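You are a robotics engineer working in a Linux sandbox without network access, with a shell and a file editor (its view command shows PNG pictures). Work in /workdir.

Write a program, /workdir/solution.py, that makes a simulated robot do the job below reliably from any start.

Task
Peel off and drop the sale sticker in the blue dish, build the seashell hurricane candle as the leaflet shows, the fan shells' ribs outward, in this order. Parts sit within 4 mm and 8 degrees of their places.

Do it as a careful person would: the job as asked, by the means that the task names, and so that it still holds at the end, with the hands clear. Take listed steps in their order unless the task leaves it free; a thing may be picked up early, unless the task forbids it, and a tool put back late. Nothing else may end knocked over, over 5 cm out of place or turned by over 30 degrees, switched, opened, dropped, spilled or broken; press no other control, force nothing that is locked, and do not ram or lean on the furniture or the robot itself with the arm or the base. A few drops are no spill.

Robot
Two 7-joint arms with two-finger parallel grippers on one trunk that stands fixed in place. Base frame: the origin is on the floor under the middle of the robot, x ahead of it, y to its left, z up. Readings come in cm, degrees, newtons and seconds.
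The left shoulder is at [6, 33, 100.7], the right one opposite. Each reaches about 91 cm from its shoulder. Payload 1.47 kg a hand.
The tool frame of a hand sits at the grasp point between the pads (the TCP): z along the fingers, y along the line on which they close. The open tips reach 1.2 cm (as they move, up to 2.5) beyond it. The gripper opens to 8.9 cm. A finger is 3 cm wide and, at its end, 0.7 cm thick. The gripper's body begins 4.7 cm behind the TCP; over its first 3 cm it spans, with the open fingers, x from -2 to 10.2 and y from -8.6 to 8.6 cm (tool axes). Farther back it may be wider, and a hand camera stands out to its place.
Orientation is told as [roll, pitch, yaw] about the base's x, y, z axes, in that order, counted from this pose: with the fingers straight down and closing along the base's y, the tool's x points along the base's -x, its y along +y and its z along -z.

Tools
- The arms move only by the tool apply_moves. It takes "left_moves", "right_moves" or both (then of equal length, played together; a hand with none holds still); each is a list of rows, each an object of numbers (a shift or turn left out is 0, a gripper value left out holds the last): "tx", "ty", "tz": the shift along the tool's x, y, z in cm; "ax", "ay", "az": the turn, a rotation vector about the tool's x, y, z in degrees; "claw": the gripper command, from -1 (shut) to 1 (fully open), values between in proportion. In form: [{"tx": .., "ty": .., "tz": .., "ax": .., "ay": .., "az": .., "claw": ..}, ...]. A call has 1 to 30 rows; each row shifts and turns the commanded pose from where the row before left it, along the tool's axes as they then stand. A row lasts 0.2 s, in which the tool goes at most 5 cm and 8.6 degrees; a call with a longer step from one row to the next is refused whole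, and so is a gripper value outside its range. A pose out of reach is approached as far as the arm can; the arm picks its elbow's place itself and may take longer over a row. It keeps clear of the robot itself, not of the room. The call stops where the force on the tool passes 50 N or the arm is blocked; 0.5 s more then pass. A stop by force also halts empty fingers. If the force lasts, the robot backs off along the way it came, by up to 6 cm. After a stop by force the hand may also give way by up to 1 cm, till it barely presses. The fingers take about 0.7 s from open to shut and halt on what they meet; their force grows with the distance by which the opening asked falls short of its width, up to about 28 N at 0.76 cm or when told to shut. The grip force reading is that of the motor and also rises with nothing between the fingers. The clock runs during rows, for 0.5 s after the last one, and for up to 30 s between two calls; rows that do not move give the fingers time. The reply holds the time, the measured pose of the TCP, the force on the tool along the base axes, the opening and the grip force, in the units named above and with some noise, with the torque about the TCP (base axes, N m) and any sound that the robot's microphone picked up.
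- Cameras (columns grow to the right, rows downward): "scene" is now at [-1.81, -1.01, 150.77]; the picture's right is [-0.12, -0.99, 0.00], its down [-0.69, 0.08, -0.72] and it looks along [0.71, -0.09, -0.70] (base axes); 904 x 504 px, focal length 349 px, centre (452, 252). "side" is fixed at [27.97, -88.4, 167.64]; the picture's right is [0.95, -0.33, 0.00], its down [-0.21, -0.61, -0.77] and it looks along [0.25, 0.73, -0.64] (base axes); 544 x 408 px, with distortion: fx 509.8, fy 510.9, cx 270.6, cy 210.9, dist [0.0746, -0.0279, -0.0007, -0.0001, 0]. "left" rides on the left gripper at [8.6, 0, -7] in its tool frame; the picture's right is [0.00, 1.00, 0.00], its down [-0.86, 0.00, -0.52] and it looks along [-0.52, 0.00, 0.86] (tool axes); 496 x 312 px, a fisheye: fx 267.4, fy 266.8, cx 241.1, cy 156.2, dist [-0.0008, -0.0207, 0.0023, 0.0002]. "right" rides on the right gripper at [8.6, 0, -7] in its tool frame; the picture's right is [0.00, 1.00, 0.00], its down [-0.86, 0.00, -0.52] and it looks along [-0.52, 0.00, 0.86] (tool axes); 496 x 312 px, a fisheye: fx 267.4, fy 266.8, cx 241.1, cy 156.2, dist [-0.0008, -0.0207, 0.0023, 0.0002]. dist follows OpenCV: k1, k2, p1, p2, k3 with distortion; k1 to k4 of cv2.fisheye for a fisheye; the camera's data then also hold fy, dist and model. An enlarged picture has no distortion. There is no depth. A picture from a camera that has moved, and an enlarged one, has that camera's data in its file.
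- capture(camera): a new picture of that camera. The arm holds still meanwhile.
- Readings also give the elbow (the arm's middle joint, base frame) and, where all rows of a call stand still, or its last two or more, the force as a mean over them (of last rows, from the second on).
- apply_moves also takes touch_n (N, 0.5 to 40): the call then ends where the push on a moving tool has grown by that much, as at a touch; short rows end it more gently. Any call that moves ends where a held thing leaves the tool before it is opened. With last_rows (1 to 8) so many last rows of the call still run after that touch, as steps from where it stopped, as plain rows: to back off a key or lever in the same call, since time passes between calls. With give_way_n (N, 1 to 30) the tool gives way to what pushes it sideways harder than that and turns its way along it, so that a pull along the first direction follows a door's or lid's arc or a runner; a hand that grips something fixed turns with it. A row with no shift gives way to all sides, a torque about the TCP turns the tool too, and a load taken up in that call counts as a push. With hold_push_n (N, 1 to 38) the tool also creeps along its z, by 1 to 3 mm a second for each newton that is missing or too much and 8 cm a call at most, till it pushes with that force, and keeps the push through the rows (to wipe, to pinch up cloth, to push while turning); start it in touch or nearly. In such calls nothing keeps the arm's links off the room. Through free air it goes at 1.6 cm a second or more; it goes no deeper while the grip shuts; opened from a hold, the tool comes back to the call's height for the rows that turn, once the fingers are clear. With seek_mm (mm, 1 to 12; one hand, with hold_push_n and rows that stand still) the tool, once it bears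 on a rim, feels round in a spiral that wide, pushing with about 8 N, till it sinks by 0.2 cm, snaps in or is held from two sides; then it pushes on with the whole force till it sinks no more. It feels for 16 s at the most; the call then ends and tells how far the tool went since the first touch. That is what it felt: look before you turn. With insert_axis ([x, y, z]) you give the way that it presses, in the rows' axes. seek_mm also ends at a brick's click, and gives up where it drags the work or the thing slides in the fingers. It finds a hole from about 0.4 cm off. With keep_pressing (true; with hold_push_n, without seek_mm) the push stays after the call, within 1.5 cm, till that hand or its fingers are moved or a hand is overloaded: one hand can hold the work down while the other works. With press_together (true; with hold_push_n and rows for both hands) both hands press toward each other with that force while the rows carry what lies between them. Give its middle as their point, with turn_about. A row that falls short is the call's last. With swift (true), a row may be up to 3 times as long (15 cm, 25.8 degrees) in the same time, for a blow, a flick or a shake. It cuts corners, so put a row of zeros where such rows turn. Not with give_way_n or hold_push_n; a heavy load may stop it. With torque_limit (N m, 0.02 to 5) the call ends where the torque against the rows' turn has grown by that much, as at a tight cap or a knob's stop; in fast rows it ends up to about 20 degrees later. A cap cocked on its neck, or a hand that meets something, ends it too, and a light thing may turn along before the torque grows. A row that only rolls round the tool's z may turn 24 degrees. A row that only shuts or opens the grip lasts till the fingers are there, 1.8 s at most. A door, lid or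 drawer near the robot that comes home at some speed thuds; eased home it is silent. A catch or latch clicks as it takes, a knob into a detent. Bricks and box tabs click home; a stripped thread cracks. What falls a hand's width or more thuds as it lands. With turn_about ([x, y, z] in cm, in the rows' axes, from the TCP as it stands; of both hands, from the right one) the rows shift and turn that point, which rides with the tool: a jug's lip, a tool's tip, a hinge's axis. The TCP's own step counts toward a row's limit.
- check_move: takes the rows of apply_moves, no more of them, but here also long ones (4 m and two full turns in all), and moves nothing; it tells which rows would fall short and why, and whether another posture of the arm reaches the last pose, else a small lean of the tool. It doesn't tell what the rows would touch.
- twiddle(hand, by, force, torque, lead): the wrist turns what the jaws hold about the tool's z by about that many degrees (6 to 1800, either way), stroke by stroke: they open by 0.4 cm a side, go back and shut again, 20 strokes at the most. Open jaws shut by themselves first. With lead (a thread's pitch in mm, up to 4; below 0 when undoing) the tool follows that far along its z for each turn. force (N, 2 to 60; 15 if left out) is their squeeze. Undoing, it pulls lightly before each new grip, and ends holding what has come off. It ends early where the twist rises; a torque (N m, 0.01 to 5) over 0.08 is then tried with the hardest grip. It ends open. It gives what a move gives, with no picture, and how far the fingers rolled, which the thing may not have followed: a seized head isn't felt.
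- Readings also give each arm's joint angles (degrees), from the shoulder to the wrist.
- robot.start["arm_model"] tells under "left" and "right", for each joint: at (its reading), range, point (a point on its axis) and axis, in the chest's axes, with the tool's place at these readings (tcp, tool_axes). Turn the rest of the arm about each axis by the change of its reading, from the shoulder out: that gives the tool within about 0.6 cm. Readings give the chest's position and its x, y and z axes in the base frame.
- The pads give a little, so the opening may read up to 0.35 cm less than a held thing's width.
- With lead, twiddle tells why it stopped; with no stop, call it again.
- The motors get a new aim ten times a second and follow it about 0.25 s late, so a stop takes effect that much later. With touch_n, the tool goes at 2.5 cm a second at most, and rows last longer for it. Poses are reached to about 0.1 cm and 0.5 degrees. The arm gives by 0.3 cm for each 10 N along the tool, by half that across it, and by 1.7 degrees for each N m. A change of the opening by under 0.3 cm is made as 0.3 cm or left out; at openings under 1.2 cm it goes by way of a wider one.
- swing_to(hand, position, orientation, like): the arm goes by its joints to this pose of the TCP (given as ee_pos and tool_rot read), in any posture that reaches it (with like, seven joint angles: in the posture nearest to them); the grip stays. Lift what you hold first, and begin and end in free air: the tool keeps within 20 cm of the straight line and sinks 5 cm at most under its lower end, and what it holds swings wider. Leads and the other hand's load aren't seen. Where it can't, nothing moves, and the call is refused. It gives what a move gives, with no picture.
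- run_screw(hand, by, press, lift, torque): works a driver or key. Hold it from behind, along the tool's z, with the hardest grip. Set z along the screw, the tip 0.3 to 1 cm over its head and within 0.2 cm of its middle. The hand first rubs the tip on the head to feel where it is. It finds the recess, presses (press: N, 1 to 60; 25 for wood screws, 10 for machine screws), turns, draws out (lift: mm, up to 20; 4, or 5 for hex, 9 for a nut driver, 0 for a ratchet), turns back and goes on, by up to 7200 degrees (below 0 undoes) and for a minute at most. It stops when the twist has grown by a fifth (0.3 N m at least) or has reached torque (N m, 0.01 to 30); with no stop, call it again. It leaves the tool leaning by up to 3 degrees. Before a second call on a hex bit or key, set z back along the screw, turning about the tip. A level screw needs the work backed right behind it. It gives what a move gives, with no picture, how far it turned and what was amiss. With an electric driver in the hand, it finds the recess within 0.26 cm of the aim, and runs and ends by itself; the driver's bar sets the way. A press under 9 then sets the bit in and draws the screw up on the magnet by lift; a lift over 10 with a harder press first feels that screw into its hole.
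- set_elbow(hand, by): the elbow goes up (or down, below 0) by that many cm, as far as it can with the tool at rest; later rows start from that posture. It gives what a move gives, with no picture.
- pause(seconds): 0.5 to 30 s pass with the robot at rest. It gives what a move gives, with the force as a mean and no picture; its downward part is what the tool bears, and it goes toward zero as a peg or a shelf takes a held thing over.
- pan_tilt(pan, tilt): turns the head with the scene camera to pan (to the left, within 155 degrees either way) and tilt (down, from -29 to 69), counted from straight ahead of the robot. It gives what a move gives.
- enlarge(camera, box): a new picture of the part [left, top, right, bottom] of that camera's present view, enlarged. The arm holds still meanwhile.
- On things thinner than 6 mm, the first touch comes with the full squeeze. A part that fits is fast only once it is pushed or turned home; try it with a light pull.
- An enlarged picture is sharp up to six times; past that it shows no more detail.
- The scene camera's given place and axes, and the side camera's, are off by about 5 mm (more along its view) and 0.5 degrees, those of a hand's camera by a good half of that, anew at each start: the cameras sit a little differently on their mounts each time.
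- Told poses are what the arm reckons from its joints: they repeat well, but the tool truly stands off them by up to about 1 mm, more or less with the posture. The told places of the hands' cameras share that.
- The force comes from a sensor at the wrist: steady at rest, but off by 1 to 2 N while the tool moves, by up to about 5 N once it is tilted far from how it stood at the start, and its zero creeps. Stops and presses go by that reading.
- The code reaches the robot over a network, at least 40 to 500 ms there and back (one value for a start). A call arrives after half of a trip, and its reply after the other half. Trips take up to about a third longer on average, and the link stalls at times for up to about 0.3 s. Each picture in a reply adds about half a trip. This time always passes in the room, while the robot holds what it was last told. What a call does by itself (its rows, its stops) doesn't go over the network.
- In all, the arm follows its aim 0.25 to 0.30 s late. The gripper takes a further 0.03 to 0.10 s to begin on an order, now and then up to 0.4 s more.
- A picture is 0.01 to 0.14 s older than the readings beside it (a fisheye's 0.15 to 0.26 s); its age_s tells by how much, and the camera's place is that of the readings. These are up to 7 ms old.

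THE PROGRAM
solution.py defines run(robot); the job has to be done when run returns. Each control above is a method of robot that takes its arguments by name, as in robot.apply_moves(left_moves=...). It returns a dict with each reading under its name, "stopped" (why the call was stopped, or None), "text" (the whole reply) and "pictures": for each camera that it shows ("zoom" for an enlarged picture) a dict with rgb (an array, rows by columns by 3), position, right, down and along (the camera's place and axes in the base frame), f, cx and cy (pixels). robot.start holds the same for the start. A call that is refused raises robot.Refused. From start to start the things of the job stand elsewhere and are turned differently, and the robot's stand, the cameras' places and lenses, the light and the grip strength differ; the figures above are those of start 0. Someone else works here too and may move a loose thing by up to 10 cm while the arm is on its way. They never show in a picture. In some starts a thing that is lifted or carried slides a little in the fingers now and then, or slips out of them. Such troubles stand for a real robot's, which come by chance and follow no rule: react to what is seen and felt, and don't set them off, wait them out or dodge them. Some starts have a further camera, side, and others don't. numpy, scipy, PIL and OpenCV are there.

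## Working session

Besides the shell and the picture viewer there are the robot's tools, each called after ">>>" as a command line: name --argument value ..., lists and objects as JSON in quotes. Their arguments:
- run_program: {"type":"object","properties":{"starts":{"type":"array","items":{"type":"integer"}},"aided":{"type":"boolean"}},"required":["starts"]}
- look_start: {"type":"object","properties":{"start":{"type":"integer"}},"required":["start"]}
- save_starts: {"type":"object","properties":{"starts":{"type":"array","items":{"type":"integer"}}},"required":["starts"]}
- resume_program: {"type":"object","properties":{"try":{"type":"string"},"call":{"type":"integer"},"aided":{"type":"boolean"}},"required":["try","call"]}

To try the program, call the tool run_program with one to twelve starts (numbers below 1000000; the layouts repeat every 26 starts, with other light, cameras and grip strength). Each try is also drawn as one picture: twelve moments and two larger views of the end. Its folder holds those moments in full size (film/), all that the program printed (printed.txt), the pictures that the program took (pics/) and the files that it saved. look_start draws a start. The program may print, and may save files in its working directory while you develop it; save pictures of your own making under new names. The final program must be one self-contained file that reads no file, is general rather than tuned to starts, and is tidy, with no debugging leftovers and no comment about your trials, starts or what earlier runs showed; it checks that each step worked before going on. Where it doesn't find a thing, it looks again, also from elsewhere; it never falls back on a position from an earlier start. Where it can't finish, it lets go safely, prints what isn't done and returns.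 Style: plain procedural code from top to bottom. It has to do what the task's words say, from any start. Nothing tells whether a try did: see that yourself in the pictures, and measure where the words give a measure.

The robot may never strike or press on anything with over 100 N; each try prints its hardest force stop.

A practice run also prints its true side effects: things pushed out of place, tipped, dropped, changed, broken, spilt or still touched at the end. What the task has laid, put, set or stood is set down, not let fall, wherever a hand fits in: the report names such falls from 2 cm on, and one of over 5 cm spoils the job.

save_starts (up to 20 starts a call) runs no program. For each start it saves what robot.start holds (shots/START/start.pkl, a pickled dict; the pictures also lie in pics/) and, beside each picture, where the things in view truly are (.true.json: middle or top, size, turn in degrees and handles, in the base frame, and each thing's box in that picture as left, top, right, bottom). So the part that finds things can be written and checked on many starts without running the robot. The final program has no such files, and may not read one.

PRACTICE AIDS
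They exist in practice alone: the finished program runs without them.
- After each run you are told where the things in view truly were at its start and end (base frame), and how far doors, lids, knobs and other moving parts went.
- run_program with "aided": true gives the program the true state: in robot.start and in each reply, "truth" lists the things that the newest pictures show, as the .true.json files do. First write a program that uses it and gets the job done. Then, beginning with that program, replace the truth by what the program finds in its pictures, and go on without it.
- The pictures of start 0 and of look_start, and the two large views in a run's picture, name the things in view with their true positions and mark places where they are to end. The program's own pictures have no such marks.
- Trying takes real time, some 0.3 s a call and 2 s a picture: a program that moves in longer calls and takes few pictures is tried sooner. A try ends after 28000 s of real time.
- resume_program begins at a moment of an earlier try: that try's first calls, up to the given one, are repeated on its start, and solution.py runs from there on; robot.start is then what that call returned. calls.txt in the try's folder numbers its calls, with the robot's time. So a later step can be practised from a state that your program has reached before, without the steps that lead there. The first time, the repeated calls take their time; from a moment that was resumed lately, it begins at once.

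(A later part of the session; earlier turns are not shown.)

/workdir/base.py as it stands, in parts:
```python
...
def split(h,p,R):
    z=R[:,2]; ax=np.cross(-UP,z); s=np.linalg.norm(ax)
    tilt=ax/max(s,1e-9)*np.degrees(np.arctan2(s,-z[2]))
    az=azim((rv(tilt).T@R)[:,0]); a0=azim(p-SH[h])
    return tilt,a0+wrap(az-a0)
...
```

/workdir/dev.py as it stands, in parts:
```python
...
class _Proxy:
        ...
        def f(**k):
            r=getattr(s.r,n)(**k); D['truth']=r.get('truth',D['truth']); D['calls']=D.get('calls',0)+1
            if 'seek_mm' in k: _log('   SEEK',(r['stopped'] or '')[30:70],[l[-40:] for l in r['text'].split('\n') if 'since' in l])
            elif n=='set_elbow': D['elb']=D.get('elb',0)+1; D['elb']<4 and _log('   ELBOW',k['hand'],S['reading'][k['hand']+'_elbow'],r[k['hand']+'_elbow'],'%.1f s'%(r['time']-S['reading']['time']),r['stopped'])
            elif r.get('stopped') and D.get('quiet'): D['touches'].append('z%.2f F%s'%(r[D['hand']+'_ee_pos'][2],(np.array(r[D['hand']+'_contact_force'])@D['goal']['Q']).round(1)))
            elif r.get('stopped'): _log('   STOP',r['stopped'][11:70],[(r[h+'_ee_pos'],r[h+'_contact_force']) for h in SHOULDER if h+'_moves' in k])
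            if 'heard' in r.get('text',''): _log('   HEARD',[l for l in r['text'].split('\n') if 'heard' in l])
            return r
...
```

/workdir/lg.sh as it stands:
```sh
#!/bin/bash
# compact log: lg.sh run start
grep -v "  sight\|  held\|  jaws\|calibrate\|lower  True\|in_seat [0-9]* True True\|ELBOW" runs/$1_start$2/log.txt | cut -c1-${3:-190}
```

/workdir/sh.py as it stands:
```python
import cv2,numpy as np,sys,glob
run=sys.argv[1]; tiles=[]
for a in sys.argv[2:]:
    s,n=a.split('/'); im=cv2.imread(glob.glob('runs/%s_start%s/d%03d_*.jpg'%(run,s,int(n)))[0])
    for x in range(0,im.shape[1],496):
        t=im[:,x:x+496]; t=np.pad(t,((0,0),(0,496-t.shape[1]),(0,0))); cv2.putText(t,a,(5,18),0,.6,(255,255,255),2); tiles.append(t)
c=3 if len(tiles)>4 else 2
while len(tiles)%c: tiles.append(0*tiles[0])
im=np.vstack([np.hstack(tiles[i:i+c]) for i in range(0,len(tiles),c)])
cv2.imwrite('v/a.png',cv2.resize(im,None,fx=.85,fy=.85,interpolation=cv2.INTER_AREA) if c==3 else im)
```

>>> run_program --starts '[131,132,134,136,137,138,140,144,145,153]'

```text
start 131: the program ran to its end; ended at 682 s after 535 calls; force stops 0; side effects: none; picture: runs/028_start131/film.png
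truly, at the start (base frame, cm): sale sticker middle [38.8, -25.7, 97.9], turned -36.0 degrees; blue dish middle [42.4, 27.0, 93.2], turned -89.0 degrees; wax bed middle [49.3, 0.9, 93.4], turned -89.0 degrees; pink fan shell middle [56.3, 30.5, 94.4], turned -89.0 degrees; brown spiral shell middle [59.8, 29.0, 95.0], turned 175.0 degrees; pink fan shell middle [56.4, 24.9, 94.4], turned -89.0 degrees; brown spiral shell middle [61.6, 21.9, 93.8], turned -68.0 degrees; pink fan shell middle [56.5, 19.3, 94.4], turned -89.0 degrees; brown spiral shell middle [50.6, 19.2, 95.0], turned -89.0 degrees; pink fan shell middle [56.5, 13.7, 94.4], turned -89.0 degrees; brown spiral shell middle [50.7, 13.6, 95.0], turned -89.0 degrees; small glass middle [40.6, -23.2, 95.3], turned -36.0 degrees; tall orange candle middle [43.8, 15.9, 95.9], turned 164.0 degrees; glass chimney middle [53.1, -24.6, 98.2], turned -89.0 degrees; project board middle [49.3, 0.9, 92.1], turned -89.0 degrees; whelk shell middle [66.0, -2.8, 92.3], turned 64.0 degrees
truly, at the end (base frame, cm): sale sticker middle [42.7, 26.2, 92.9], turned -180.0 degrees; blue dish middle [42.4, 27.0, 93.2], turned -89.0 degrees; wax bed middle [49.4, 0.8, 93.4], turned -89.0 degrees; pink fan shell middle [49.4, 5.6, 95.6], turned -178.0 degrees; brown spiral shell middle [46.2, -2.6, 96.2], turned 132.0 degrees; pink fan shell middle [44.7, 0.7, 95.6], turned -89.0 degrees; brown spiral shell middle [46.0, 4.0, 96.2], turned 158.0 degrees; pink fan shell middle [49.5, -4.0, 95.6], turned 1.0 degrees; brown spiral shell middle [52.8, -2.4, 96.2], turned -89.0 degrees; pink fan shell middle [54.2, 0.8, 95.6], turned 91.0 degrees; brown spiral shell middle [52.6, 4.1, 96.2], turned -135.0 degrees; small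 glass middle [49.5, 0.8, 96.5], turned -175.0 degrees; tall orange candle middle [49.3, 0.7, 97.8], turned 14.0 degrees; glass chimney middle [49.3, 0.7, 99.4], turned -89.0 degrees; wax pouring pitcher middle [49.0, 47.0, 99.1], turned -130.0 degrees; trivet middle [49.0, 47.0, 91.9], turned -90.0 degrees
truly, parts that move: kitchen scale tare button slides from 0 (shut) to 2 (open) mm: -0 at the start, -0 to -0 on the way, -0 at the end
The sticker is in the dish and the hurricane candle is built.

start 132: the program ran to its end; ended at 645 s after 509 calls; force stops 0; side effects: none; picture: runs/028_start132/film.png
truly, at the start (base frame, cm): sale sticker middle [45.3, -24.8, 97.9], turned -90.0 degrees; blue dish middle [47.2, 19.9, 93.2], turned -13.0 degrees; wax bed middle [53.8, -11.0, 93.4], turned -90.0 degrees; pink fan shell middle [61.2, 18.5, 94.4], turned -90.0 degrees; brown spiral shell middle [57.9, 23.5, 93.8], turned 39.0 degrees; pink fan shell middle [61.2, 12.9, 94.4], turned -90.0 degrees; brown spiral shell middle [55.3, 12.9, 95.0], turned -90.0 degrees; pink fan shell middle [61.2, 7.3, 94.4], turned -90.0 degrees; brown spiral shell middle [48.2, 10.0, 95.0], turned 109.0 degrees; pink fan shell middle [61.2, 1.7, 94.4], turned -90.0 degrees; brown spiral shell middle [60.5, -24.9, 95.0], turned -5.0 degrees; small glass middle [48.3, -24.8, 95.3], turned -90.0 degrees; tall orange candle middle [44.4, 4.5, 95.9], turned 79.0 degrees; glass chimney middle [52.6, -38.1, 98.2], turned 51.0 degrees; project board middle [53.8, -11.0, 92.1], turned -90.0 degrees
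truly, at the end (base frame, cm): sale sticker middle [46.9, 19.4, 92.9], turned 158.0 degrees; blue dish middle [47.2, 19.9, 93.2], turned -13.0 degrees; wax bed middle [53.8, -11.0, 93.4], turned -90.0 degrees; pink fan shell middle [53.8, -6.3, 95.6], turned -179.0 degrees; brown spiral shell middle [50.6, -14.3, 96.2], turned -6.0 degrees; pink fan shell middle [53.8, -15.7, 95.6], turned 1.0 degrees; brown spiral shell middle [50.5, -7.9, 96.2], turned 31.0 degrees; pink fan shell middle [49.1, -11.1, 95.6], turned -90.0 degrees; brown spiral shell middle [57.0, -7.8, 96.2], turned 33.0 degrees; pink fan shell middle [58.5, -11.0, 95.6], turned 90.0 degrees; brown spiral shell middle [57.0, -14.2, 96.2], turned 41.0 degrees; small glass middle [53.8, -11.0, 96.5], turned -57.0 degrees; tall orange candle middle [53.8, -11.1, 97.8], turned 6.0 degrees; glass chimney middle [53.8, -11.1, 99.4], turned 52.0 degrees; kettle switch middle [45.4, 59.2, 94.8], turned to 0.0 degrees (shut 0.0, open 14.0); wax pouring pitcher middle [54.0, 37.0, 99.1], turned -130.0 degrees
truly, parts that move: kettle switch turns from 0 (shut) to 14 (open) degrees: 0 at the start, 0 to 0 on the way, 0 at the end; kitchen scale tare button slides from 0 (shut) to 2 (open) mm: -0 at the start, -0 to -0 on the way, -0 at the end
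The sticker is in the dish and the hurricane candle is built.

start 134: the program ran to its end; ended at 681 s after 514 calls; force stops 0; side effects: none; picture: runs/028_start134/film.png
truly, at the start (base frame, cm): sale sticker middle [53.5, -24.6, 97.9], turned 102.0 degrees; blue dish middle [52.1, 23.3, 93.2], turned 18.0 degrees; wax bed middle [58.5, -10.5, 93.4], turned 15.0 degrees; pink fan shell middle [66.2, 23.5, 94.4], turned -90.0 degrees; brown spiral shell middle [60.1, 28.0, 93.8], turned 73.0 degrees; pink fan shell middle [66.2, 17.9, 94.4], turned -90.0 degrees; brown spiral shell middle [74.8, 15.3, 93.8], turned -91.0 degrees; pink fan shell middle [66.2, 12.3, 94.4], turned -90.0 degrees; brown spiral shell middle [55.8, 13.7, 95.0], turned 116.0 degrees; pink fan shell middle [66.2, 6.7, 94.4], turned -90.0 degrees; brown spiral shell middle [72.2, 11.0, 93.8], turned -81.0 degrees; small glass middle [50.5, -25.2, 95.3], turned 102.0 degrees; tall orange candle middle [51.8, 8.0, 95.9], turned -90.0 degrees; glass chimney middle [65.2, -33.9, 98.2], turned 173.0 degrees; project board middle [58.8, -6.0, 92.1], turned -90.0 degrees; wax pouring pitcher middle [59.0, 42.0, 99.1], turned -130.0 degrees
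truly, at the end (base frame, cm): sale sticker middle [52.6, 22.8, 92.9], turned -154.0 degrees; blue dish middle [52.1, 23.3, 93.2], turned 18.0 degrees; wax bed middle [58.4, -10.5, 93.4], turned 15.0 degrees; pink fan shell middle [62.9, -9.2, 95.6], turned 105.0 degrees; brown spiral shell middle [54.4, -8.2, 96.2], turned -137.0 degrees; pink fan shell middle [59.6, -15.0, 95.6], turned 15.0 degrees; brown spiral shell middle [60.6, -6.6, 96.2], turned -105.0 degrees; pink fan shell middle [57.1, -6.0, 95.6], turned -165.0 degrees; brown spiral shell middle [62.4, -12.8, 96.2], turned 145.0 degrees; pink fan shell middle [53.8, -11.8, 95.6], turned -74.0 degrees; brown spiral shell middle [56.1, -14.5, 96.2], turned -126.0 degrees; small glass middle [58.3, -10.5, 96.5], turned -90.0 degrees; tall orange candle middle [58.4, -10.4, 97.8], turned -150.0 degrees; glass chimney middle [58.4, -10.6, 99.4], turned -173.0 degrees; kettle switch middle [50.4, 64.2, 94.8], turned to 0.0 degrees (shut 0.0, open 14.0); wax pouring pitcher middle [59.0, 42.0, 99.1], turned -130.0 degrees
truly, parts that move: kettle switch turns from 0 (shut) to 14 (open) degrees: 0 at the start, 0 to 0 on the way, 0 at the end; kitchen scale tare button slides from 0 (shut) to 2 (open) mm: -0 at the start, -0 to -0 on the way, -0 at the end
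The sticker is in the dish and the hurricane candle is built.

start 136: the program ran to its end; ended at 687 s after 509 calls; force stops 0; side effects: none; picture: runs/028_start136/film.png
truly, at the start (base frame, cm): sale sticker middle [50.3, -14.8, 97.9], turned -102.0 degrees; blue dish middle [45.9, 28.7, 93.2], turned 31.0 degrees; wax bed middle [53.8, -1.0, 93.4], turned -90.0 degrees; pink fan shell middle [61.2, 28.5, 94.4], turned -90.0 degrees; brown spiral shell middle [55.3, 28.5, 95.0], turned -90.0 degrees; pink fan shell middle [61.2, 22.9, 94.4], turned -90.0 degrees; brown spiral shell middle [69.1, 21.5, 93.8], turned 52.0 degrees; pink fan shell middle [61.2, 17.3, 94.4], turned -90.0 degrees; brown spiral shell middle [70.2, 16.3, 93.8], turned 21.0 degrees; pink fan shell middle [61.2, 11.7, 94.4], turned -90.0 degrees; brown spiral shell middle [45.0, 19.2, 95.0], turned 85.0 degrees; small glass middle [53.3, -15.4, 95.3], turned -102.0 degrees; tall orange candle middle [46.8, 13.0, 95.9], turned -90.0 degrees; glass chimney middle [61.1, -34.6, 97.8], turned 174.0 degrees; project board middle [53.8, -1.0, 92.1], turned -90.0 degrees; whelk shell middle [71.0, -2.8, 92.3], turned 64.0 degrees
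truly, at the end (base frame, cm): sale sticker middle [46.1, 28.1, 92.9], turned 180.0 degrees; blue dish middle [45.9, 28.7, 93.2], turned 31.0 degrees; wax bed middle [53.9, -1.0, 93.4], turned -89.0 degrees; pink fan shell middle [54.0, -5.7, 95.6], turned 1.0 degrees; brown spiral shell middle [57.2, -4.2, 96.2], turned -45.0 degrees; pink fan shell middle [49.1, -1.1, 95.6], turned -89.0 degrees; brown spiral shell middle [50.6, 2.2, 96.2], turned 38.0 degrees; pink fan shell middle [53.8, 3.7, 95.6], turned -179.0 degrees; brown spiral shell middle [50.7, -4.3, 96.2], turned -23.0 degrees; pink fan shell middle [58.6, -1.0, 95.6], turned 90.0 degrees; brown spiral shell middle [57.1, 2.3, 96.2], turned -35.0 degrees; small glass middle [53.8, -0.9, 96.5], turned -73.0 degrees; tall orange candle middle [53.8, -1.0, 97.8], turned -163.0 degrees; glass chimney middle [53.8, -1.1, 99.4], turned 143.0 degrees; wax pouring pitcher middle [54.0, 47.0, 99.1], turned -130.0 degrees; trivet middle [54.0, 47.0, 91.9], turned -90.0 degrees
truly, parts that move: kitchen scale tare button slides from 0 (shut) to 2 (open) mm: -0 at the start, -0 to -0 on the way, -0 at the end
The sticker is in the dish and the hurricane candle is built.

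start 137: the program ran to its end; ended at 799 s after 639 calls; force stops 0; side effects: none; picture: runs/028_start137/film.png
truly, at the start (base frame, cm): sale sticker middle [54.0, -29.6, 97.9], turned 92.0 degrees; blue dish middle [52.8, 19.9, 93.2], turned 176.0 degrees; wax bed middle [53.9, -13.7, 93.4], turned 28.0 degrees; pink fan shell middle [66.2, 18.5, 94.4], turned -90.0 degrees; brown spiral shell middle [60.3, 18.5, 95.0], turned -90.0 degrees; pink fan shell middle [66.2, 12.9, 94.4], turned -90.0 degrees; brown spiral shell middle [55.7, 10.1, 95.0], turned 115.0 degrees; pink fan shell middle [66.2, 7.3, 94.4], turned -90.0 degrees; brown spiral shell middle [69.7, 11.3, 95.0], turned -122.0 degrees; pink fan shell middle [66.2, 1.7, 94.4], turned -90.0 degrees; brown spiral shell middle [69.5, 6.3, 95.0], turned 86.0 degrees; small glass middle [51.0, -29.7, 95.3], turned 92.0 degrees; tall orange candle middle [49.4, 8.7, 95.9], turned -111.0 degrees; glass chimney middle [58.7, -43.2, 98.2], turned 94.0 degrees; wax pouring pitcher middle [59.0, 37.0, 99.1], turned -130.0 degrees; project board middle [58.8, -11.0, 92.1], turned -90.0 degrees
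truly, at the end (base frame, cm): sale sticker middle [52.5, 19.1, 92.9], turned 179.0 degrees; blue dish middle [52.6, 19.9, 93.2], turned 176.0 degrees; wax bed middle [53.6, -13.6, 93.4], turned 27.0 degrees; pink fan shell middle [51.5, -9.3, 95.6], turned -153.0 degrees; brown spiral shell middle [49.2, -12.1, 96.2], turned 161.0 degrees; pink fan shell middle [57.8, -11.5, 95.6], turned 117.0 degrees; brown spiral shell middle [58.1, -15.0, 96.2], turned 173.0 degrees; pink fan shell middle [49.4, -15.7, 95.6], turned -62.0 degrees; brown spiral shell middle [55.1, -9.2, 96.2], turned 160.0 degrees; pink fan shell middle [55.7, -17.9, 95.6], turned 27.0 degrees; brown spiral shell middle [52.2, -17.9, 96.2], turned 67.0 degrees; small glass middle [53.6, -13.6, 96.5], turned -168.0 degrees; tall orange candle middle [53.6, -13.6, 97.8], turned -10.0 degrees; glass chimney middle [53.6, -13.5, 99.4], turned 121.0 degrees; kettle switch middle [50.4, 59.2, 94.8], turned to 0.0 degrees (shut 0.0, open 14.0); wax pouring pitcher middle [59.0, 37.0, 99.1], turned -130.0 degrees
truly, parts that move: kettle switch turns from 0 (shut) to 14 (open) degrees: 0 at the start, 0 to 0 on the way, 0 at the end; kitchen scale tare button slides from 0 (shut) to 2 (open) mm: -0 at the start, -0 to -0 on the way, -0 at the end
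The sticker is in the dish and the hurricane candle is built.

start 138: the program ran to its end; ended at 928 s after 662 calls; force stops 0; side effects: none; picture: runs/028_start138/film.png
truly, at the start (base frame, cm): sale sticker middle [49.4, -22.7, 97.9], turned 171.0 degrees; blue dish middle [42.2, 15.2, 93.2], turned -90.0 degrees; wax bed middle [48.8, -11.0, 93.4], turned -90.0 degrees; pink fan shell middle [56.2, 18.5, 94.4], turned -90.0 degrees; brown spiral shell middle [51.1, 21.7, 95.0], turned -141.0 degrees; pink fan shell middle [56.2, 12.9, 94.4], turned -90.0 degrees; brown spiral shell middle [59.8, 10.3, 93.4], turned 24.0 degrees; pink fan shell middle [56.2, 7.3, 94.4], turned -90.0 degrees; brown spiral shell middle [44.4, 8.2, 95.0], turned 12.0 degrees; pink fan shell middle [56.2, 1.7, 94.4], turned -90.0 degrees; brown spiral shell middle [62.9, 5.9, 92.0], turned 91.0 degrees; small glass middle [48.9, -25.7, 95.3], turned 171.0 degrees; tall orange candle middle [41.8, 3.0, 95.9], turned -90.0 degrees; glass chimney middle [54.2, -47.0, 97.8], turned -49.0 degrees; project board middle [48.8, -11.0, 92.1], turned -90.0 degrees; wax pouring pitcher middle [49.0, 37.0, 99.1], turned -130.0 degrees
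truly, at the end (base frame, cm): sale sticker middle [42.1, 14.5, 92.9], turned 179.0 degrees; blue dish middle [42.2, 15.2, 93.2], turned -90.0 degrees; wax bed middle [48.9, -11.0, 93.4], turned -91.0 degrees; pink fan shell middle [48.8, -15.7, 95.6], turned -1.0 degrees; brown spiral shell middle [45.6, -14.1, 96.2], turned 172.0 degrees; pink fan shell middle [49.0, -6.3, 95.6], turned 179.0 degrees; brown spiral shell middle [45.7, -7.7, 96.2], turned 46.0 degrees; pink fan shell middle [44.2, -10.9, 95.6], turned -91.0 degrees; brown spiral shell middle [52.3, -7.8, 96.2], turned 56.0 degrees; pink fan shell middle [53.7, -11.1, 95.6], turned 89.0 degrees; brown spiral shell middle [52.2, -14.2, 96.2], turned -150.0 degrees; small glass middle [49.0, -10.9, 96.5], turned 132.0 degrees; tall orange candle middle [49.0, -10.8, 97.8], turned -134.0 degrees; glass chimney middle [48.8, -11.0, 99.4], turned -50.0 degrees; kettle switch middle [40.4, 59.2, 94.8], turned to 0.0 degrees (shut 0.0, open 14.0); wax pouring pitcher middle [49.0, 37.0, 99.1], turned -130.0 degrees
truly, parts that move: kettle switch turns from 0 (shut) to 14 (open) degrees: 0 at the start, 0 to 0 on the way, 0 at the end; kitchen scale tare button slides from 0 (shut) to 2 (open) mm: -0 at the start, -0 to -0 on the way, -0 at the end
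The sticker is in the dish and the hurricane candle is built.

start 140: the program ran to its end; ended at 723 s after 511 calls; force stops 0; side effects: none; picture: runs/028_start140/film.png
truly, at the start (base frame, cm): sale sticker middle [50.3, -9.8, 97.9], turned -90.0 degrees; blue dish middle [52.0, 33.6, 93.2], turned -143.0 degrees; wax bed middle [58.8, 4.0, 93.4], turned -90.0 degrees; pink fan shell middle [66.2, 33.5, 94.4], turned -90.0 degrees; brown spiral shell middle [60.3, 33.5, 95.0], turned -90.0 degrees; pink fan shell middle [66.2, 27.9, 94.4], turned -90.0 degrees; brown spiral shell middle [71.6, 21.0, 93.8], turned 157.0 degrees; pink fan shell middle [66.2, 22.3, 94.4], turned -90.0 degrees; brown spiral shell middle [74.0, 25.3, 93.8], turned 119.0 degrees; pink fan shell middle [66.2, 16.7, 94.4], turned -90.0 degrees; brown spiral shell middle [49.3, 23.5, 95.0], turned -168.0 degrees; small glass middle [53.3, -9.8, 95.3], turned -90.0 degrees; tall orange candle middle [51.8, 18.0, 95.9], turned -90.0 degrees; glass chimney middle [60.4, -24.1, 98.2], turned 163.0 degrees; project board middle [58.8, 4.0, 92.1], turned -90.0 degrees
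truly, at the end (base frame, cm): sale sticker middle [52.0, 33.0, 92.9], turned -180.0 degrees; blue dish middle [52.0, 33.6, 93.2], turned -143.0 degrees; wax bed middle [59.0, 3.8, 93.4], turned -90.0 degrees; pink fan shell middle [59.1, -0.9, 95.6], turned 0.0 degrees; brown spiral shell middle [62.2, 0.6, 96.2], turned 135.0 degrees; pink fan shell middle [59.0, 8.6, 95.6], turned -180.0 degrees; brown spiral shell middle [55.8, 0.5, 96.2], turned 83.0 degrees; pink fan shell middle [54.3, 3.7, 95.6], turned -90.0 degrees; brown spiral shell middle [55.7, 7.0, 96.2], turned -30.0 degrees; pink fan shell middle [63.8, 3.8, 95.6], turned 91.0 degrees; brown spiral shell middle [62.3, 7.0, 96.2], turned 59.0 degrees; small glass middle [59.0, 3.9, 96.5], turned 123.0 degrees; tall orange candle middle [59.0, 3.8, 97.8], turned -166.0 degrees; glass chimney middle [58.9, 3.7, 99.4], turned -179.0 degrees; wax pouring pitcher middle [59.0, 52.0, 99.1], turned -130.0 degrees; trivet middle [59.0, 52.0, 91.9], turned -90.0 degrees
truly, parts that move: kitchen scale tare button slides from 0 (shut) to 2 (open) mm: -0 at the start, -0 to -0 on the way, -0 at the end
The sticker is in the dish and the hurricane candle is built.

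start 144: the program ran to its end; ended at 652 s after 514 calls; force stops 0; side effects: none; picture: runs/028_start144/film.png
truly, at the start (base frame, cm): sale sticker middle [49.3, -13.2, 97.9], turned 173.0 degrees; blue dish middle [50.7, 25.5, 93.2], turned 164.0 degrees; wax bed middle [58.8, -1.0, 93.4], turned -90.0 degrees; pink fan shell middle [66.2, 28.5, 94.4], turned -90.0 degrees; brown spiral shell middle [60.2, 33.3, 93.8], turned 149.0 degrees; pink fan shell middle [66.2, 22.9, 94.4], turned -90.0 degrees; brown spiral shell middle [48.5, 34.3, 93.8], turned -43.0 degrees; pink fan shell middle [66.2, 17.3, 94.4], turned -90.0 degrees; brown spiral shell middle [75.2, 16.3, 93.8], turned -144.0 degrees; pink fan shell middle [66.2, 11.7, 94.4], turned -90.0 degrees; brown spiral shell middle [72.6, 20.7, 93.8], turned -79.0 degrees; small glass middle [48.9, -16.2, 95.3], turned 173.0 degrees; tall orange candle middle [51.8, 13.0, 95.9], turned -90.0 degrees; glass chimney middle [58.6, -35.6, 98.0], turned -48.0 degrees; project board middle [58.8, -1.0, 92.1], turned -90.0 degrees; wax pouring pitcher middle [59.0, 47.0, 99.1], turned -130.0 degrees
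truly, at the end (base frame, cm): sale sticker middle [50.6, 24.7, 92.9], turned 177.0 degrees; blue dish middle [50.7, 25.5, 93.2], turned 164.0 degrees; wax bed middle [58.7, -1.0, 93.4], turned -91.0 degrees; pink fan shell middle [58.6, -5.7, 95.6], turned 0.0 degrees; brown spiral shell middle [55.4, -4.1, 96.2], turned 102.0 degrees; pink fan shell middle [63.4, -1.2, 95.6], turned 89.0 degrees; brown spiral shell middle [62.0, 2.1, 96.2], turned -88.0 degrees; pink fan shell middle [54.0, -0.9, 95.6], turned -91.0 degrees; brown spiral shell middle [61.8, -4.3, 96.2], turned -28.0 degrees; pink fan shell middle [58.8, 3.7, 95.6], turned 179.0 degrees; brown spiral shell middle [55.5, 2.4, 96.2], turned 25.0 degrees; small glass middle [58.6, -1.0, 96.5], turned 87.0 degrees; tall orange candle middle [58.7, -1.2, 97.8], turned -167.0 degrees; glass chimney middle [58.6, -1.0, 99.4], turned -35.0 degrees; wax pouring pitcher middle [59.0, 47.0, 99.1], turned -130.0 degrees; kettle switch middle [50.4, 69.2, 94.8], turned to 0.0 degrees (shut 0.0, open 14.0)
truly, parts that move: kettle switch turns from 0 (shut) to 14 (open) degrees: 0 at the start, 0 to 0 on the way, 0 at the end; kitchen scale tare button slides from 0 (shut) to 2 (open) mm: -0 at the start, -0 to -0 on the way, -0 at the end
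The sticker is in the dish and the hurricane candle is built.

start 145: the program ran to its end; ended at 650 s after 504 calls; force stops 0; side effects: none; picture: runs/028_start145/film.png
truly, at the start (base frame, cm): sale sticker middle [46.7, -9.5, 97.9], turned 150.0 degrees; blue dish middle [47.6, 30.1, 93.2], turned -90.0 degrees; wax bed middle [54.3, 3.9, 93.4], turned -90.0 degrees; pink fan shell middle [61.6, 33.4, 94.4], turned -90.0 degrees; brown spiral shell middle [56.1, 39.8, 93.8], turned -29.0 degrees; pink fan shell middle [61.6, 27.8, 94.4], turned -90.0 degrees; brown spiral shell middle [68.9, 22.4, 93.8], turned -23.0 degrees; pink fan shell middle [61.6, 22.2, 94.4], turned -90.0 degrees; brown spiral shell middle [49.6, 39.4, 93.8], turned -134.0 degrees; pink fan shell middle [61.7, 16.6, 94.4], turned -90.0 degrees; brown spiral shell middle [55.8, 16.6, 95.0], turned -90.0 degrees; small glass middle [45.1, -12.1, 95.3], turned 150.0 degrees; tall orange candle middle [46.8, 20.9, 95.9], turned 60.0 degrees; glass chimney middle [56.0, -31.1, 97.9], turned 3.0 degrees; project board middle [54.3, 3.9, 92.1], turned -90.0 degrees
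truly, at the end (base frame, cm): sale sticker middle [47.1, 29.5, 92.9], turned 164.0 degrees; blue dish middle [47.6, 30.1, 93.2], turned -90.0 degrees; wax bed middle [54.3, 3.9, 93.4], turned -90.0 degrees; pink fan shell middle [54.3, 8.7, 95.6], turned -180.0 degrees; brown spiral shell middle [57.5, 7.1, 96.2], turned -14.0 degrees; pink fan shell middle [59.0, 3.8, 95.6], turned 90.0 degrees; brown spiral shell middle [51.0, 7.1, 96.2], turned 22.0 degrees; pink fan shell middle [49.5, 3.8, 95.6], turned -90.0 degrees; brown spiral shell middle [51.1, 0.6, 96.2], turned -74.0 degrees; pink fan shell middle [54.4, -0.9, 95.6], turned 1.0 degrees; brown spiral shell middle [57.5, 0.7, 96.2], turned 136.0 degrees; small glass middle [54.2, 3.8, 96.5], turned 178.0 degrees; tall orange candle middle [54.2, 3.8, 97.8], turned -27.0 degrees; glass chimney middle [54.2, 3.8, 99.4], turned 4.0 degrees; wax pouring pitcher middle [54.0, 52.0, 99.1], turned -130.0 degrees; trivet middle [54.0, 52.0, 91.9], turned -90.0 degrees
truly, parts that move: kitchen scale tare button slides from 0 (shut) to 2 (open) mm: -0 at the start, -0 to -0 on the way, -0 at the end
The sticker is in the dish and the hurricane candle is built.

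start 153: the program ran to its end; ended at 869 s after 623 calls; force stops 0; side effects: none; picture: runs/028_start153/film.png
truly, at the start (base frame, cm): sale sticker middle [44.4, -23.0, 97.9], turned 131.0 degrees; blue dish middle [43.4, 23.8, 93.2], turned 7.0 degrees; wax bed middle [48.8, -1.0, 93.4], turned -90.0 degrees; pink fan shell middle [56.2, 28.5, 94.4], turned -90.0 degrees; brown spiral shell middle [60.3, 32.6, 93.8], turned 65.0 degrees; pink fan shell middle [56.2, 22.9, 94.4], turned -90.0 degrees; brown spiral shell middle [61.1, 22.2, 93.8], turned 92.0 degrees; pink fan shell middle [56.2, 17.3, 94.4], turned -90.0 degrees; brown spiral shell middle [40.0, 35.3, 92.0], turned 18.0 degrees; pink fan shell middle [56.2, 11.7, 94.4], turned -90.0 degrees; brown spiral shell middle [50.3, 11.7, 95.0], turned -90.0 degrees; small glass middle [42.1, -25.0, 95.3], turned 131.0 degrees; tall orange candle middle [41.8, 13.0, 95.9], turned -90.0 degrees; glass chimney middle [55.1, -24.1, 98.2], turned 84.0 degrees; project board middle [48.8, -1.0, 92.1], turned -90.0 degrees; wax pouring pitcher middle [49.0, 47.0, 99.1], turned -130.0 degrees
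truly, at the end (base frame, cm): sale sticker middle [43.7, 23.2, 92.9], turned -180.0 degrees; blue dish middle [43.4, 23.8, 93.2], turned 7.0 degrees; wax bed middle [48.9, -1.0, 93.4], turned -90.0 degrees; pink fan shell middle [53.7, -1.0, 95.6], turned 90.0 degrees; brown spiral shell middle [52.2, 2.2, 96.2], turned 6.0 degrees; pink fan shell middle [49.0, -5.7, 95.6], turned 0.0 degrees; brown spiral shell middle [45.7, 2.2, 96.2], turned -43.0 degrees; pink fan shell middle [44.2, -1.1, 95.6], turned -89.0 degrees; brown spiral shell middle [45.7, -4.3, 96.2], turned 158.0 degrees; pink fan shell middle [48.9, 3.8, 95.6], turned -180.0 degrees; brown spiral shell middle [52.1, -4.2, 96.2], turned 136.0 degrees; small glass middle [48.9, -1.0, 96.5], turned 174.0 degrees; tall orange candle middle [48.8, -0.9, 97.8], turned 104.0 degrees; glass chimney middle [49.0, -1.0, 99.4], turned -5.0 degrees; wax pouring pitcher middle [49.0, 47.0, 99.1], turned -130.0 degrees; trivet middle [49.0, 47.0, 91.9], turned -90.0 degrees
truly, parts that move: kitchen scale tare button slides from 0 (shut) to 2 (open) mm: -0 at the start, -0 to -0 on the way, -0 at the end
Trouble: the candle didn't come up: stopped in row 4 (left hand): the held thing left the tool; the commanded pose is now the measured one
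The sticker is in the dish and the hurricane candle is built.
```

```bash
cd /workdir; for s in 131 132 134 136 137 138 140 144 145 153; do echo "== $s"; ./lg.sh 028 $s 150 | grep -v "^ *[0-9]* PICK\|PEEL\|STICKER\| search\|bed True"; done | head -70
```

```text
== 131
 682 END in the dish [] troubles 0 cpu 88
== 132
 645 END in the dish [] troubles 0 cpu 77
== 134
 681 END in the dish [] troubles 0 cpu 78
== 136
 687 END in the dish [] troubles 0 cpu 78
== 137
 244   in_seat 0 True False 0.67 off [0.29 0.26 0.01] tilt 3 seat  #23
 799 END in the dish [] troubles 0 cpu 91
== 138
 112   inspect 0.63 [62.84  5.98 92.23] -> 0.86 0.73  az -0 #4
 130   inspect 0.47 [63.69 24.91 92.14] -> None 0.33  az -82 #5
 157   inspect 0.37 [ 60.74 -11.8   92.67] -> None 0.29  az 140 #6
 176   inspect 0.36 [49.1  14.74 93.19] -> None 0.26  az 122 #7
 215   inspect 0.46 [64.44 16.42 91.44] -> None 0.24  az 114 #11
 232   inspect 0.44 [58.82  9.63 94.97] -> 0.53 0.46  az -103 #12
 563   inspect 0.53 [59.37 10.13 94.19] -> 0.77 0.69  az 179 #52
 606 ROLL call 431 left [62.91  5.94 92.1 ] [0. 1. 0.] (0, 2.7, 0, -0.6, -90, 0)
 648   inspect 0.61 [62.95  7.93 92.1 ] -> 0.85 0.74  az 4 #59
 708   inspect 1.00 [53.22  2.57 94.25] -> 0.90 0.79  az 90 #63
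 903   lower  False high 1.16 z106.06 F[-0.2 -0.1 -2.5] z106.03 F[-0.3 -0.  -3. ]
 904   is_down False high 1.16  #88
 911   lower [0.36 0.   0.  ] False high 1.30 z106.19 F[-0.2  0.5 -1.8] z106.19 F[-0.2  0.5 -1.8]
 917   lower [-0.36  0.    0.  ] True high 0.13 z104.99 F[ 1.   0.5 -2.1]
 928 END in the dish [] troubles 1 cpu 149
== 140
 723 END in the dish [] troubles 0 cpu 76
== 144
 279   lower  False high 0.90 z99.01 F[0.1 0.7 0.6] z98.92 F[0.1 0.6 0.3]
 280   is_down False high 0.90  #27
 288   lower [ 0.12  0.   -0.  ] True high -0.09 z97.97 F[-0.1  0.7  1.1]
 652 END in the dish [] troubles 0 cpu 77
== 145
 650 END in the dish [] troubles 0 cpu 79
== 153
 118   inspect 0.58 [39.95 35.28 92.09] -> 0.65 0.50  az 81 #4
 553   inspect 1.00 [53.32 20.03 94.25] -> 0.78 0.66  az 90 #52
 685    STOP row 4 (left hand): the held thing left the tool; the comman [([41.65, 13.1, 101.55], [0.9, 0.2, 0.0])]
 687 TROUBLE RuntimeError: the candle didn't come up: stopped in row 4 (left hand): the held thing left the tool; the commanded pose is now the measur
 869 END in the dish [] troubles 1 cpu 148
```

View /workdir/runs/028_start153/film.png

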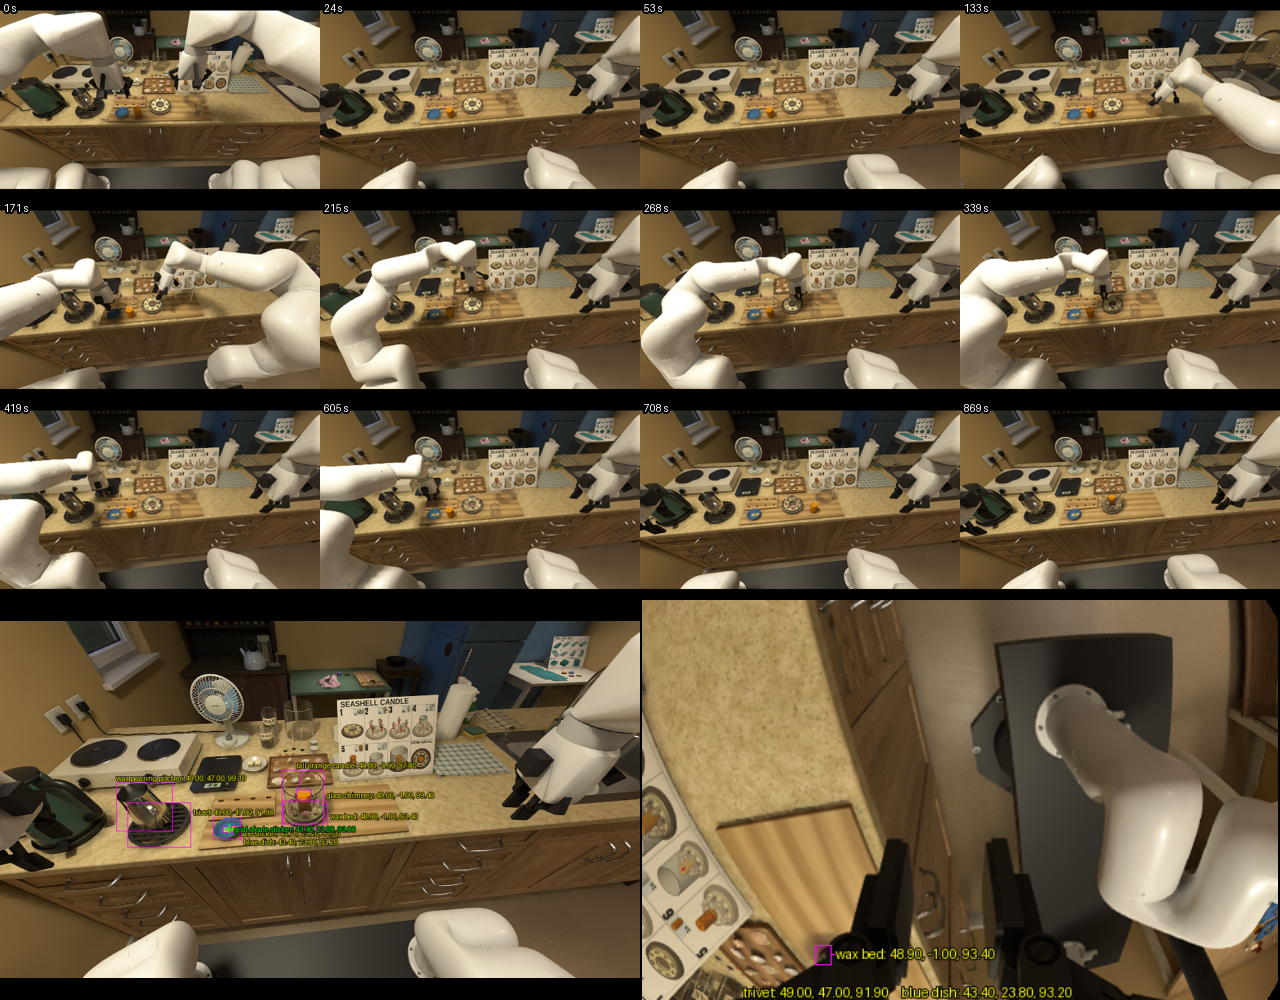

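```bash
cd /workdir && awk '$1>=660 && $1<=830' runs/028_start153/log.txt | cut -c1-170 | grep -v "held\|jaws"; echo; awk '$1>=195 && $1<=330' runs/028_start137/log.txt | cut -c1-170| grep -v "held\|sight"; python - <<'EOF'
import cv2,glob,numpy as np
fs=sorted(glob.glob('/workdir/runs/028_start153/film/*')); print([f.split('/')[-1] for f in fs])
ims=[cv2.imread(f) for f in fs if f.endswith(('png','jpg'))]
cv2.imwrite('/workdir/v/a.png',np.hstack([cv2.resize(i[190:380,250:640],None,fx=1.4,fy=1.4) for i in ims[9:12]]))
EOF
```

```text
 662   bed True 0.31 moved [0.02 0.01]  #64
 669   lower  True high -0.09 z100.22 F[1.2 0.2 0.5]
 674   in_seat 8 True True 0.58 off [ 0.05 -0.05 -0.02] tilt 1 seat  #66
 674 PICK call 493 left candle  [41.9 13.  96. ] tilt 0 -> 9 side 0 (0, 5.6, 0, 0.5, 0) cost 2.3
 678   sight candle 0.64 0.64 moved 0.17  #67
 683   sight candle 0.64 0.64 moved 0.06  #68
 700   lower  True high 0.06 z101.53 F[1.5 0.6 0.3]
 760  search di 0.73 [44 24 93] ca 0.87 [ 43 -14  96] ch 0.69 [ 55 -24 100] [0, 3, 2, 1, 7, 4, 5, 6, 8]
 760 PICK call 549 left candle  [ 42.8 -14.5  96. ] tilt 0 -> 9 side 240 (0, 5.6, 0, 0.5, 0) cost 2.4
 773   sight candle 0.66 0.66 moved 0.07  #75
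 779   sight candle 0.58 0.58 moved 0.03  #76
 804   lower  True high -0.33
 810   in_seat 9 True True 0.65 off [-0.08  0.09  0.05] tilt 1 seat  #79
 810 PICK call 582 right chimney  [ 55.2 -24.2 100.1] tilt 1 -> 10 side 90 (-6.25, 10.6, 0, 1.4, 0) cost 0.0
 824   sight chimney 0.67 0.67 moved 0.07  #80
 830   sight chimney 0.60 0.60 moved 0.03  #81

 212   jaws left 0 -> 0.8  F [-0.4, -0.4, 0.4]
 239   lower  True high 0.01 z98.87 F[ 0.5 -0.7  0.4] z98.06 F[-0.2 -0.2  0.7]
 240   jaws left 1.9 -> 1.93 foot 93.41  F [-0.2, -0.4, 0.1]
 242   bed True 0.66 moved [-0.35 -0.13]  #22
 244   in_seat 0 True False 0.67 off [0.29 0.26 0.01] tilt 3 seat  #23
 244 PICK call 173 right fan  [ 58.  -11.5  96. ] tilt 3 -> 2 side 270 (0, 3.1, 0, 1.0, 0) cost 2.5
 263   jaws right 0 -> 0.8  F [0.7, 0.2, 0.2]
 271   bed True 0.81 moved [-0.    0.22]  #26
 287   lower  True high 0.05 z97.94 F[-0.7  0.1  0.9]
 288   jaws right 1.9 -> 1.93 foot 93.45  F [0.5, 0.4, 0.5]
 292   in_seat 2 True True 0.73 off [-0.12 -0.09  0.02] tilt 2 seat  #29
 292 PICK call 213 left fan  [66.2 13.  94.8] tilt 0 -> 1 side 270 (0, 3.1, 0, 0.92, 12) cost 8.0
 313   jaws left 0 -> 0.8  F [1.6, -0.8, 0.1]
 320   bed True 0.69 moved [ 0.13 -0.1 ]  #32
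['00_0s.png', '01_24s.png', '02_53s.png', '03_133s.png', '04_171s.png', '05_215s.png', '06_268s.png', '07_339s.png', '08_419s.png', '09_605s.png', '10_708s.png', '11_869s.png']
```

View /workdir/v/a.png

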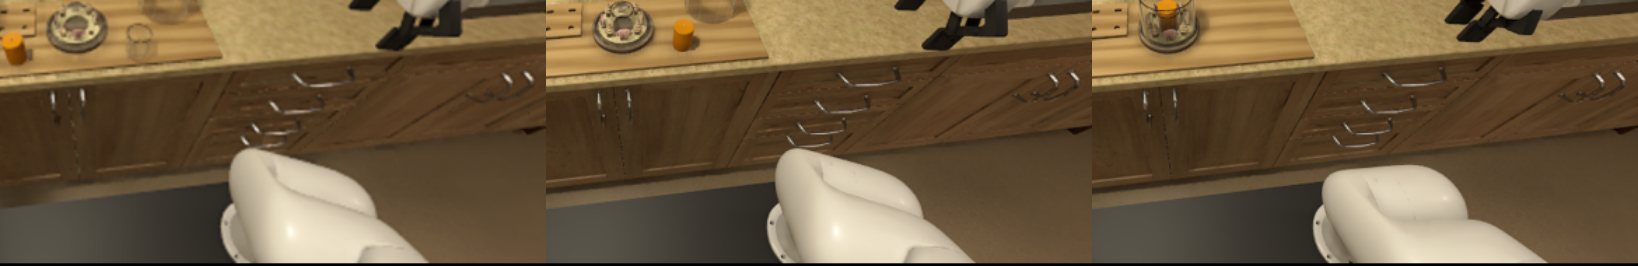

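```bash
cd /workdir && awk '$1>=683 && $1<=705' runs/028_start153/log.txt | cut -c1-230; python sh.py 028 153/69 153/70 >/dev/null 2>&1; ls runs/028_start153/d0{69,70,71}*
```

```text
 683   sight candle 0.64 0.64 moved 0.06  #68
 685   jaws left 0 -> 4.43  F [1.2, 0.4, 0.6]
 685    STOP row 4 (left hand): the held thing left the tool; the comman [([41.65, 13.1, 101.55], [0.9, 0.2, 0.0])]
 687 TROUBLE RuntimeError: the candle didn't come up: stopped in row 4 (left hand): the held thing left the tool; the commanded pose is now the measured one ['step', 'step', 'transfer', 'pick', 'check']
 692   held 0.60 before  after  #69
 695   held 0.63 before  after  #70
 700   lower  True high 0.06 z101.53 F[1.5 0.6 0.3]
 701   jaws left 5.9 -> 5.83 foot 92.26  F [0.9, 0.1, 0.2]
runs/028_start153/d069_held.jpg
runs/028_start153/d069_held.pkl
runs/028_start153/d070_held.jpg
runs/028_start153/d070_held.pkl
runs/028_start153/d071_area.pkl
```

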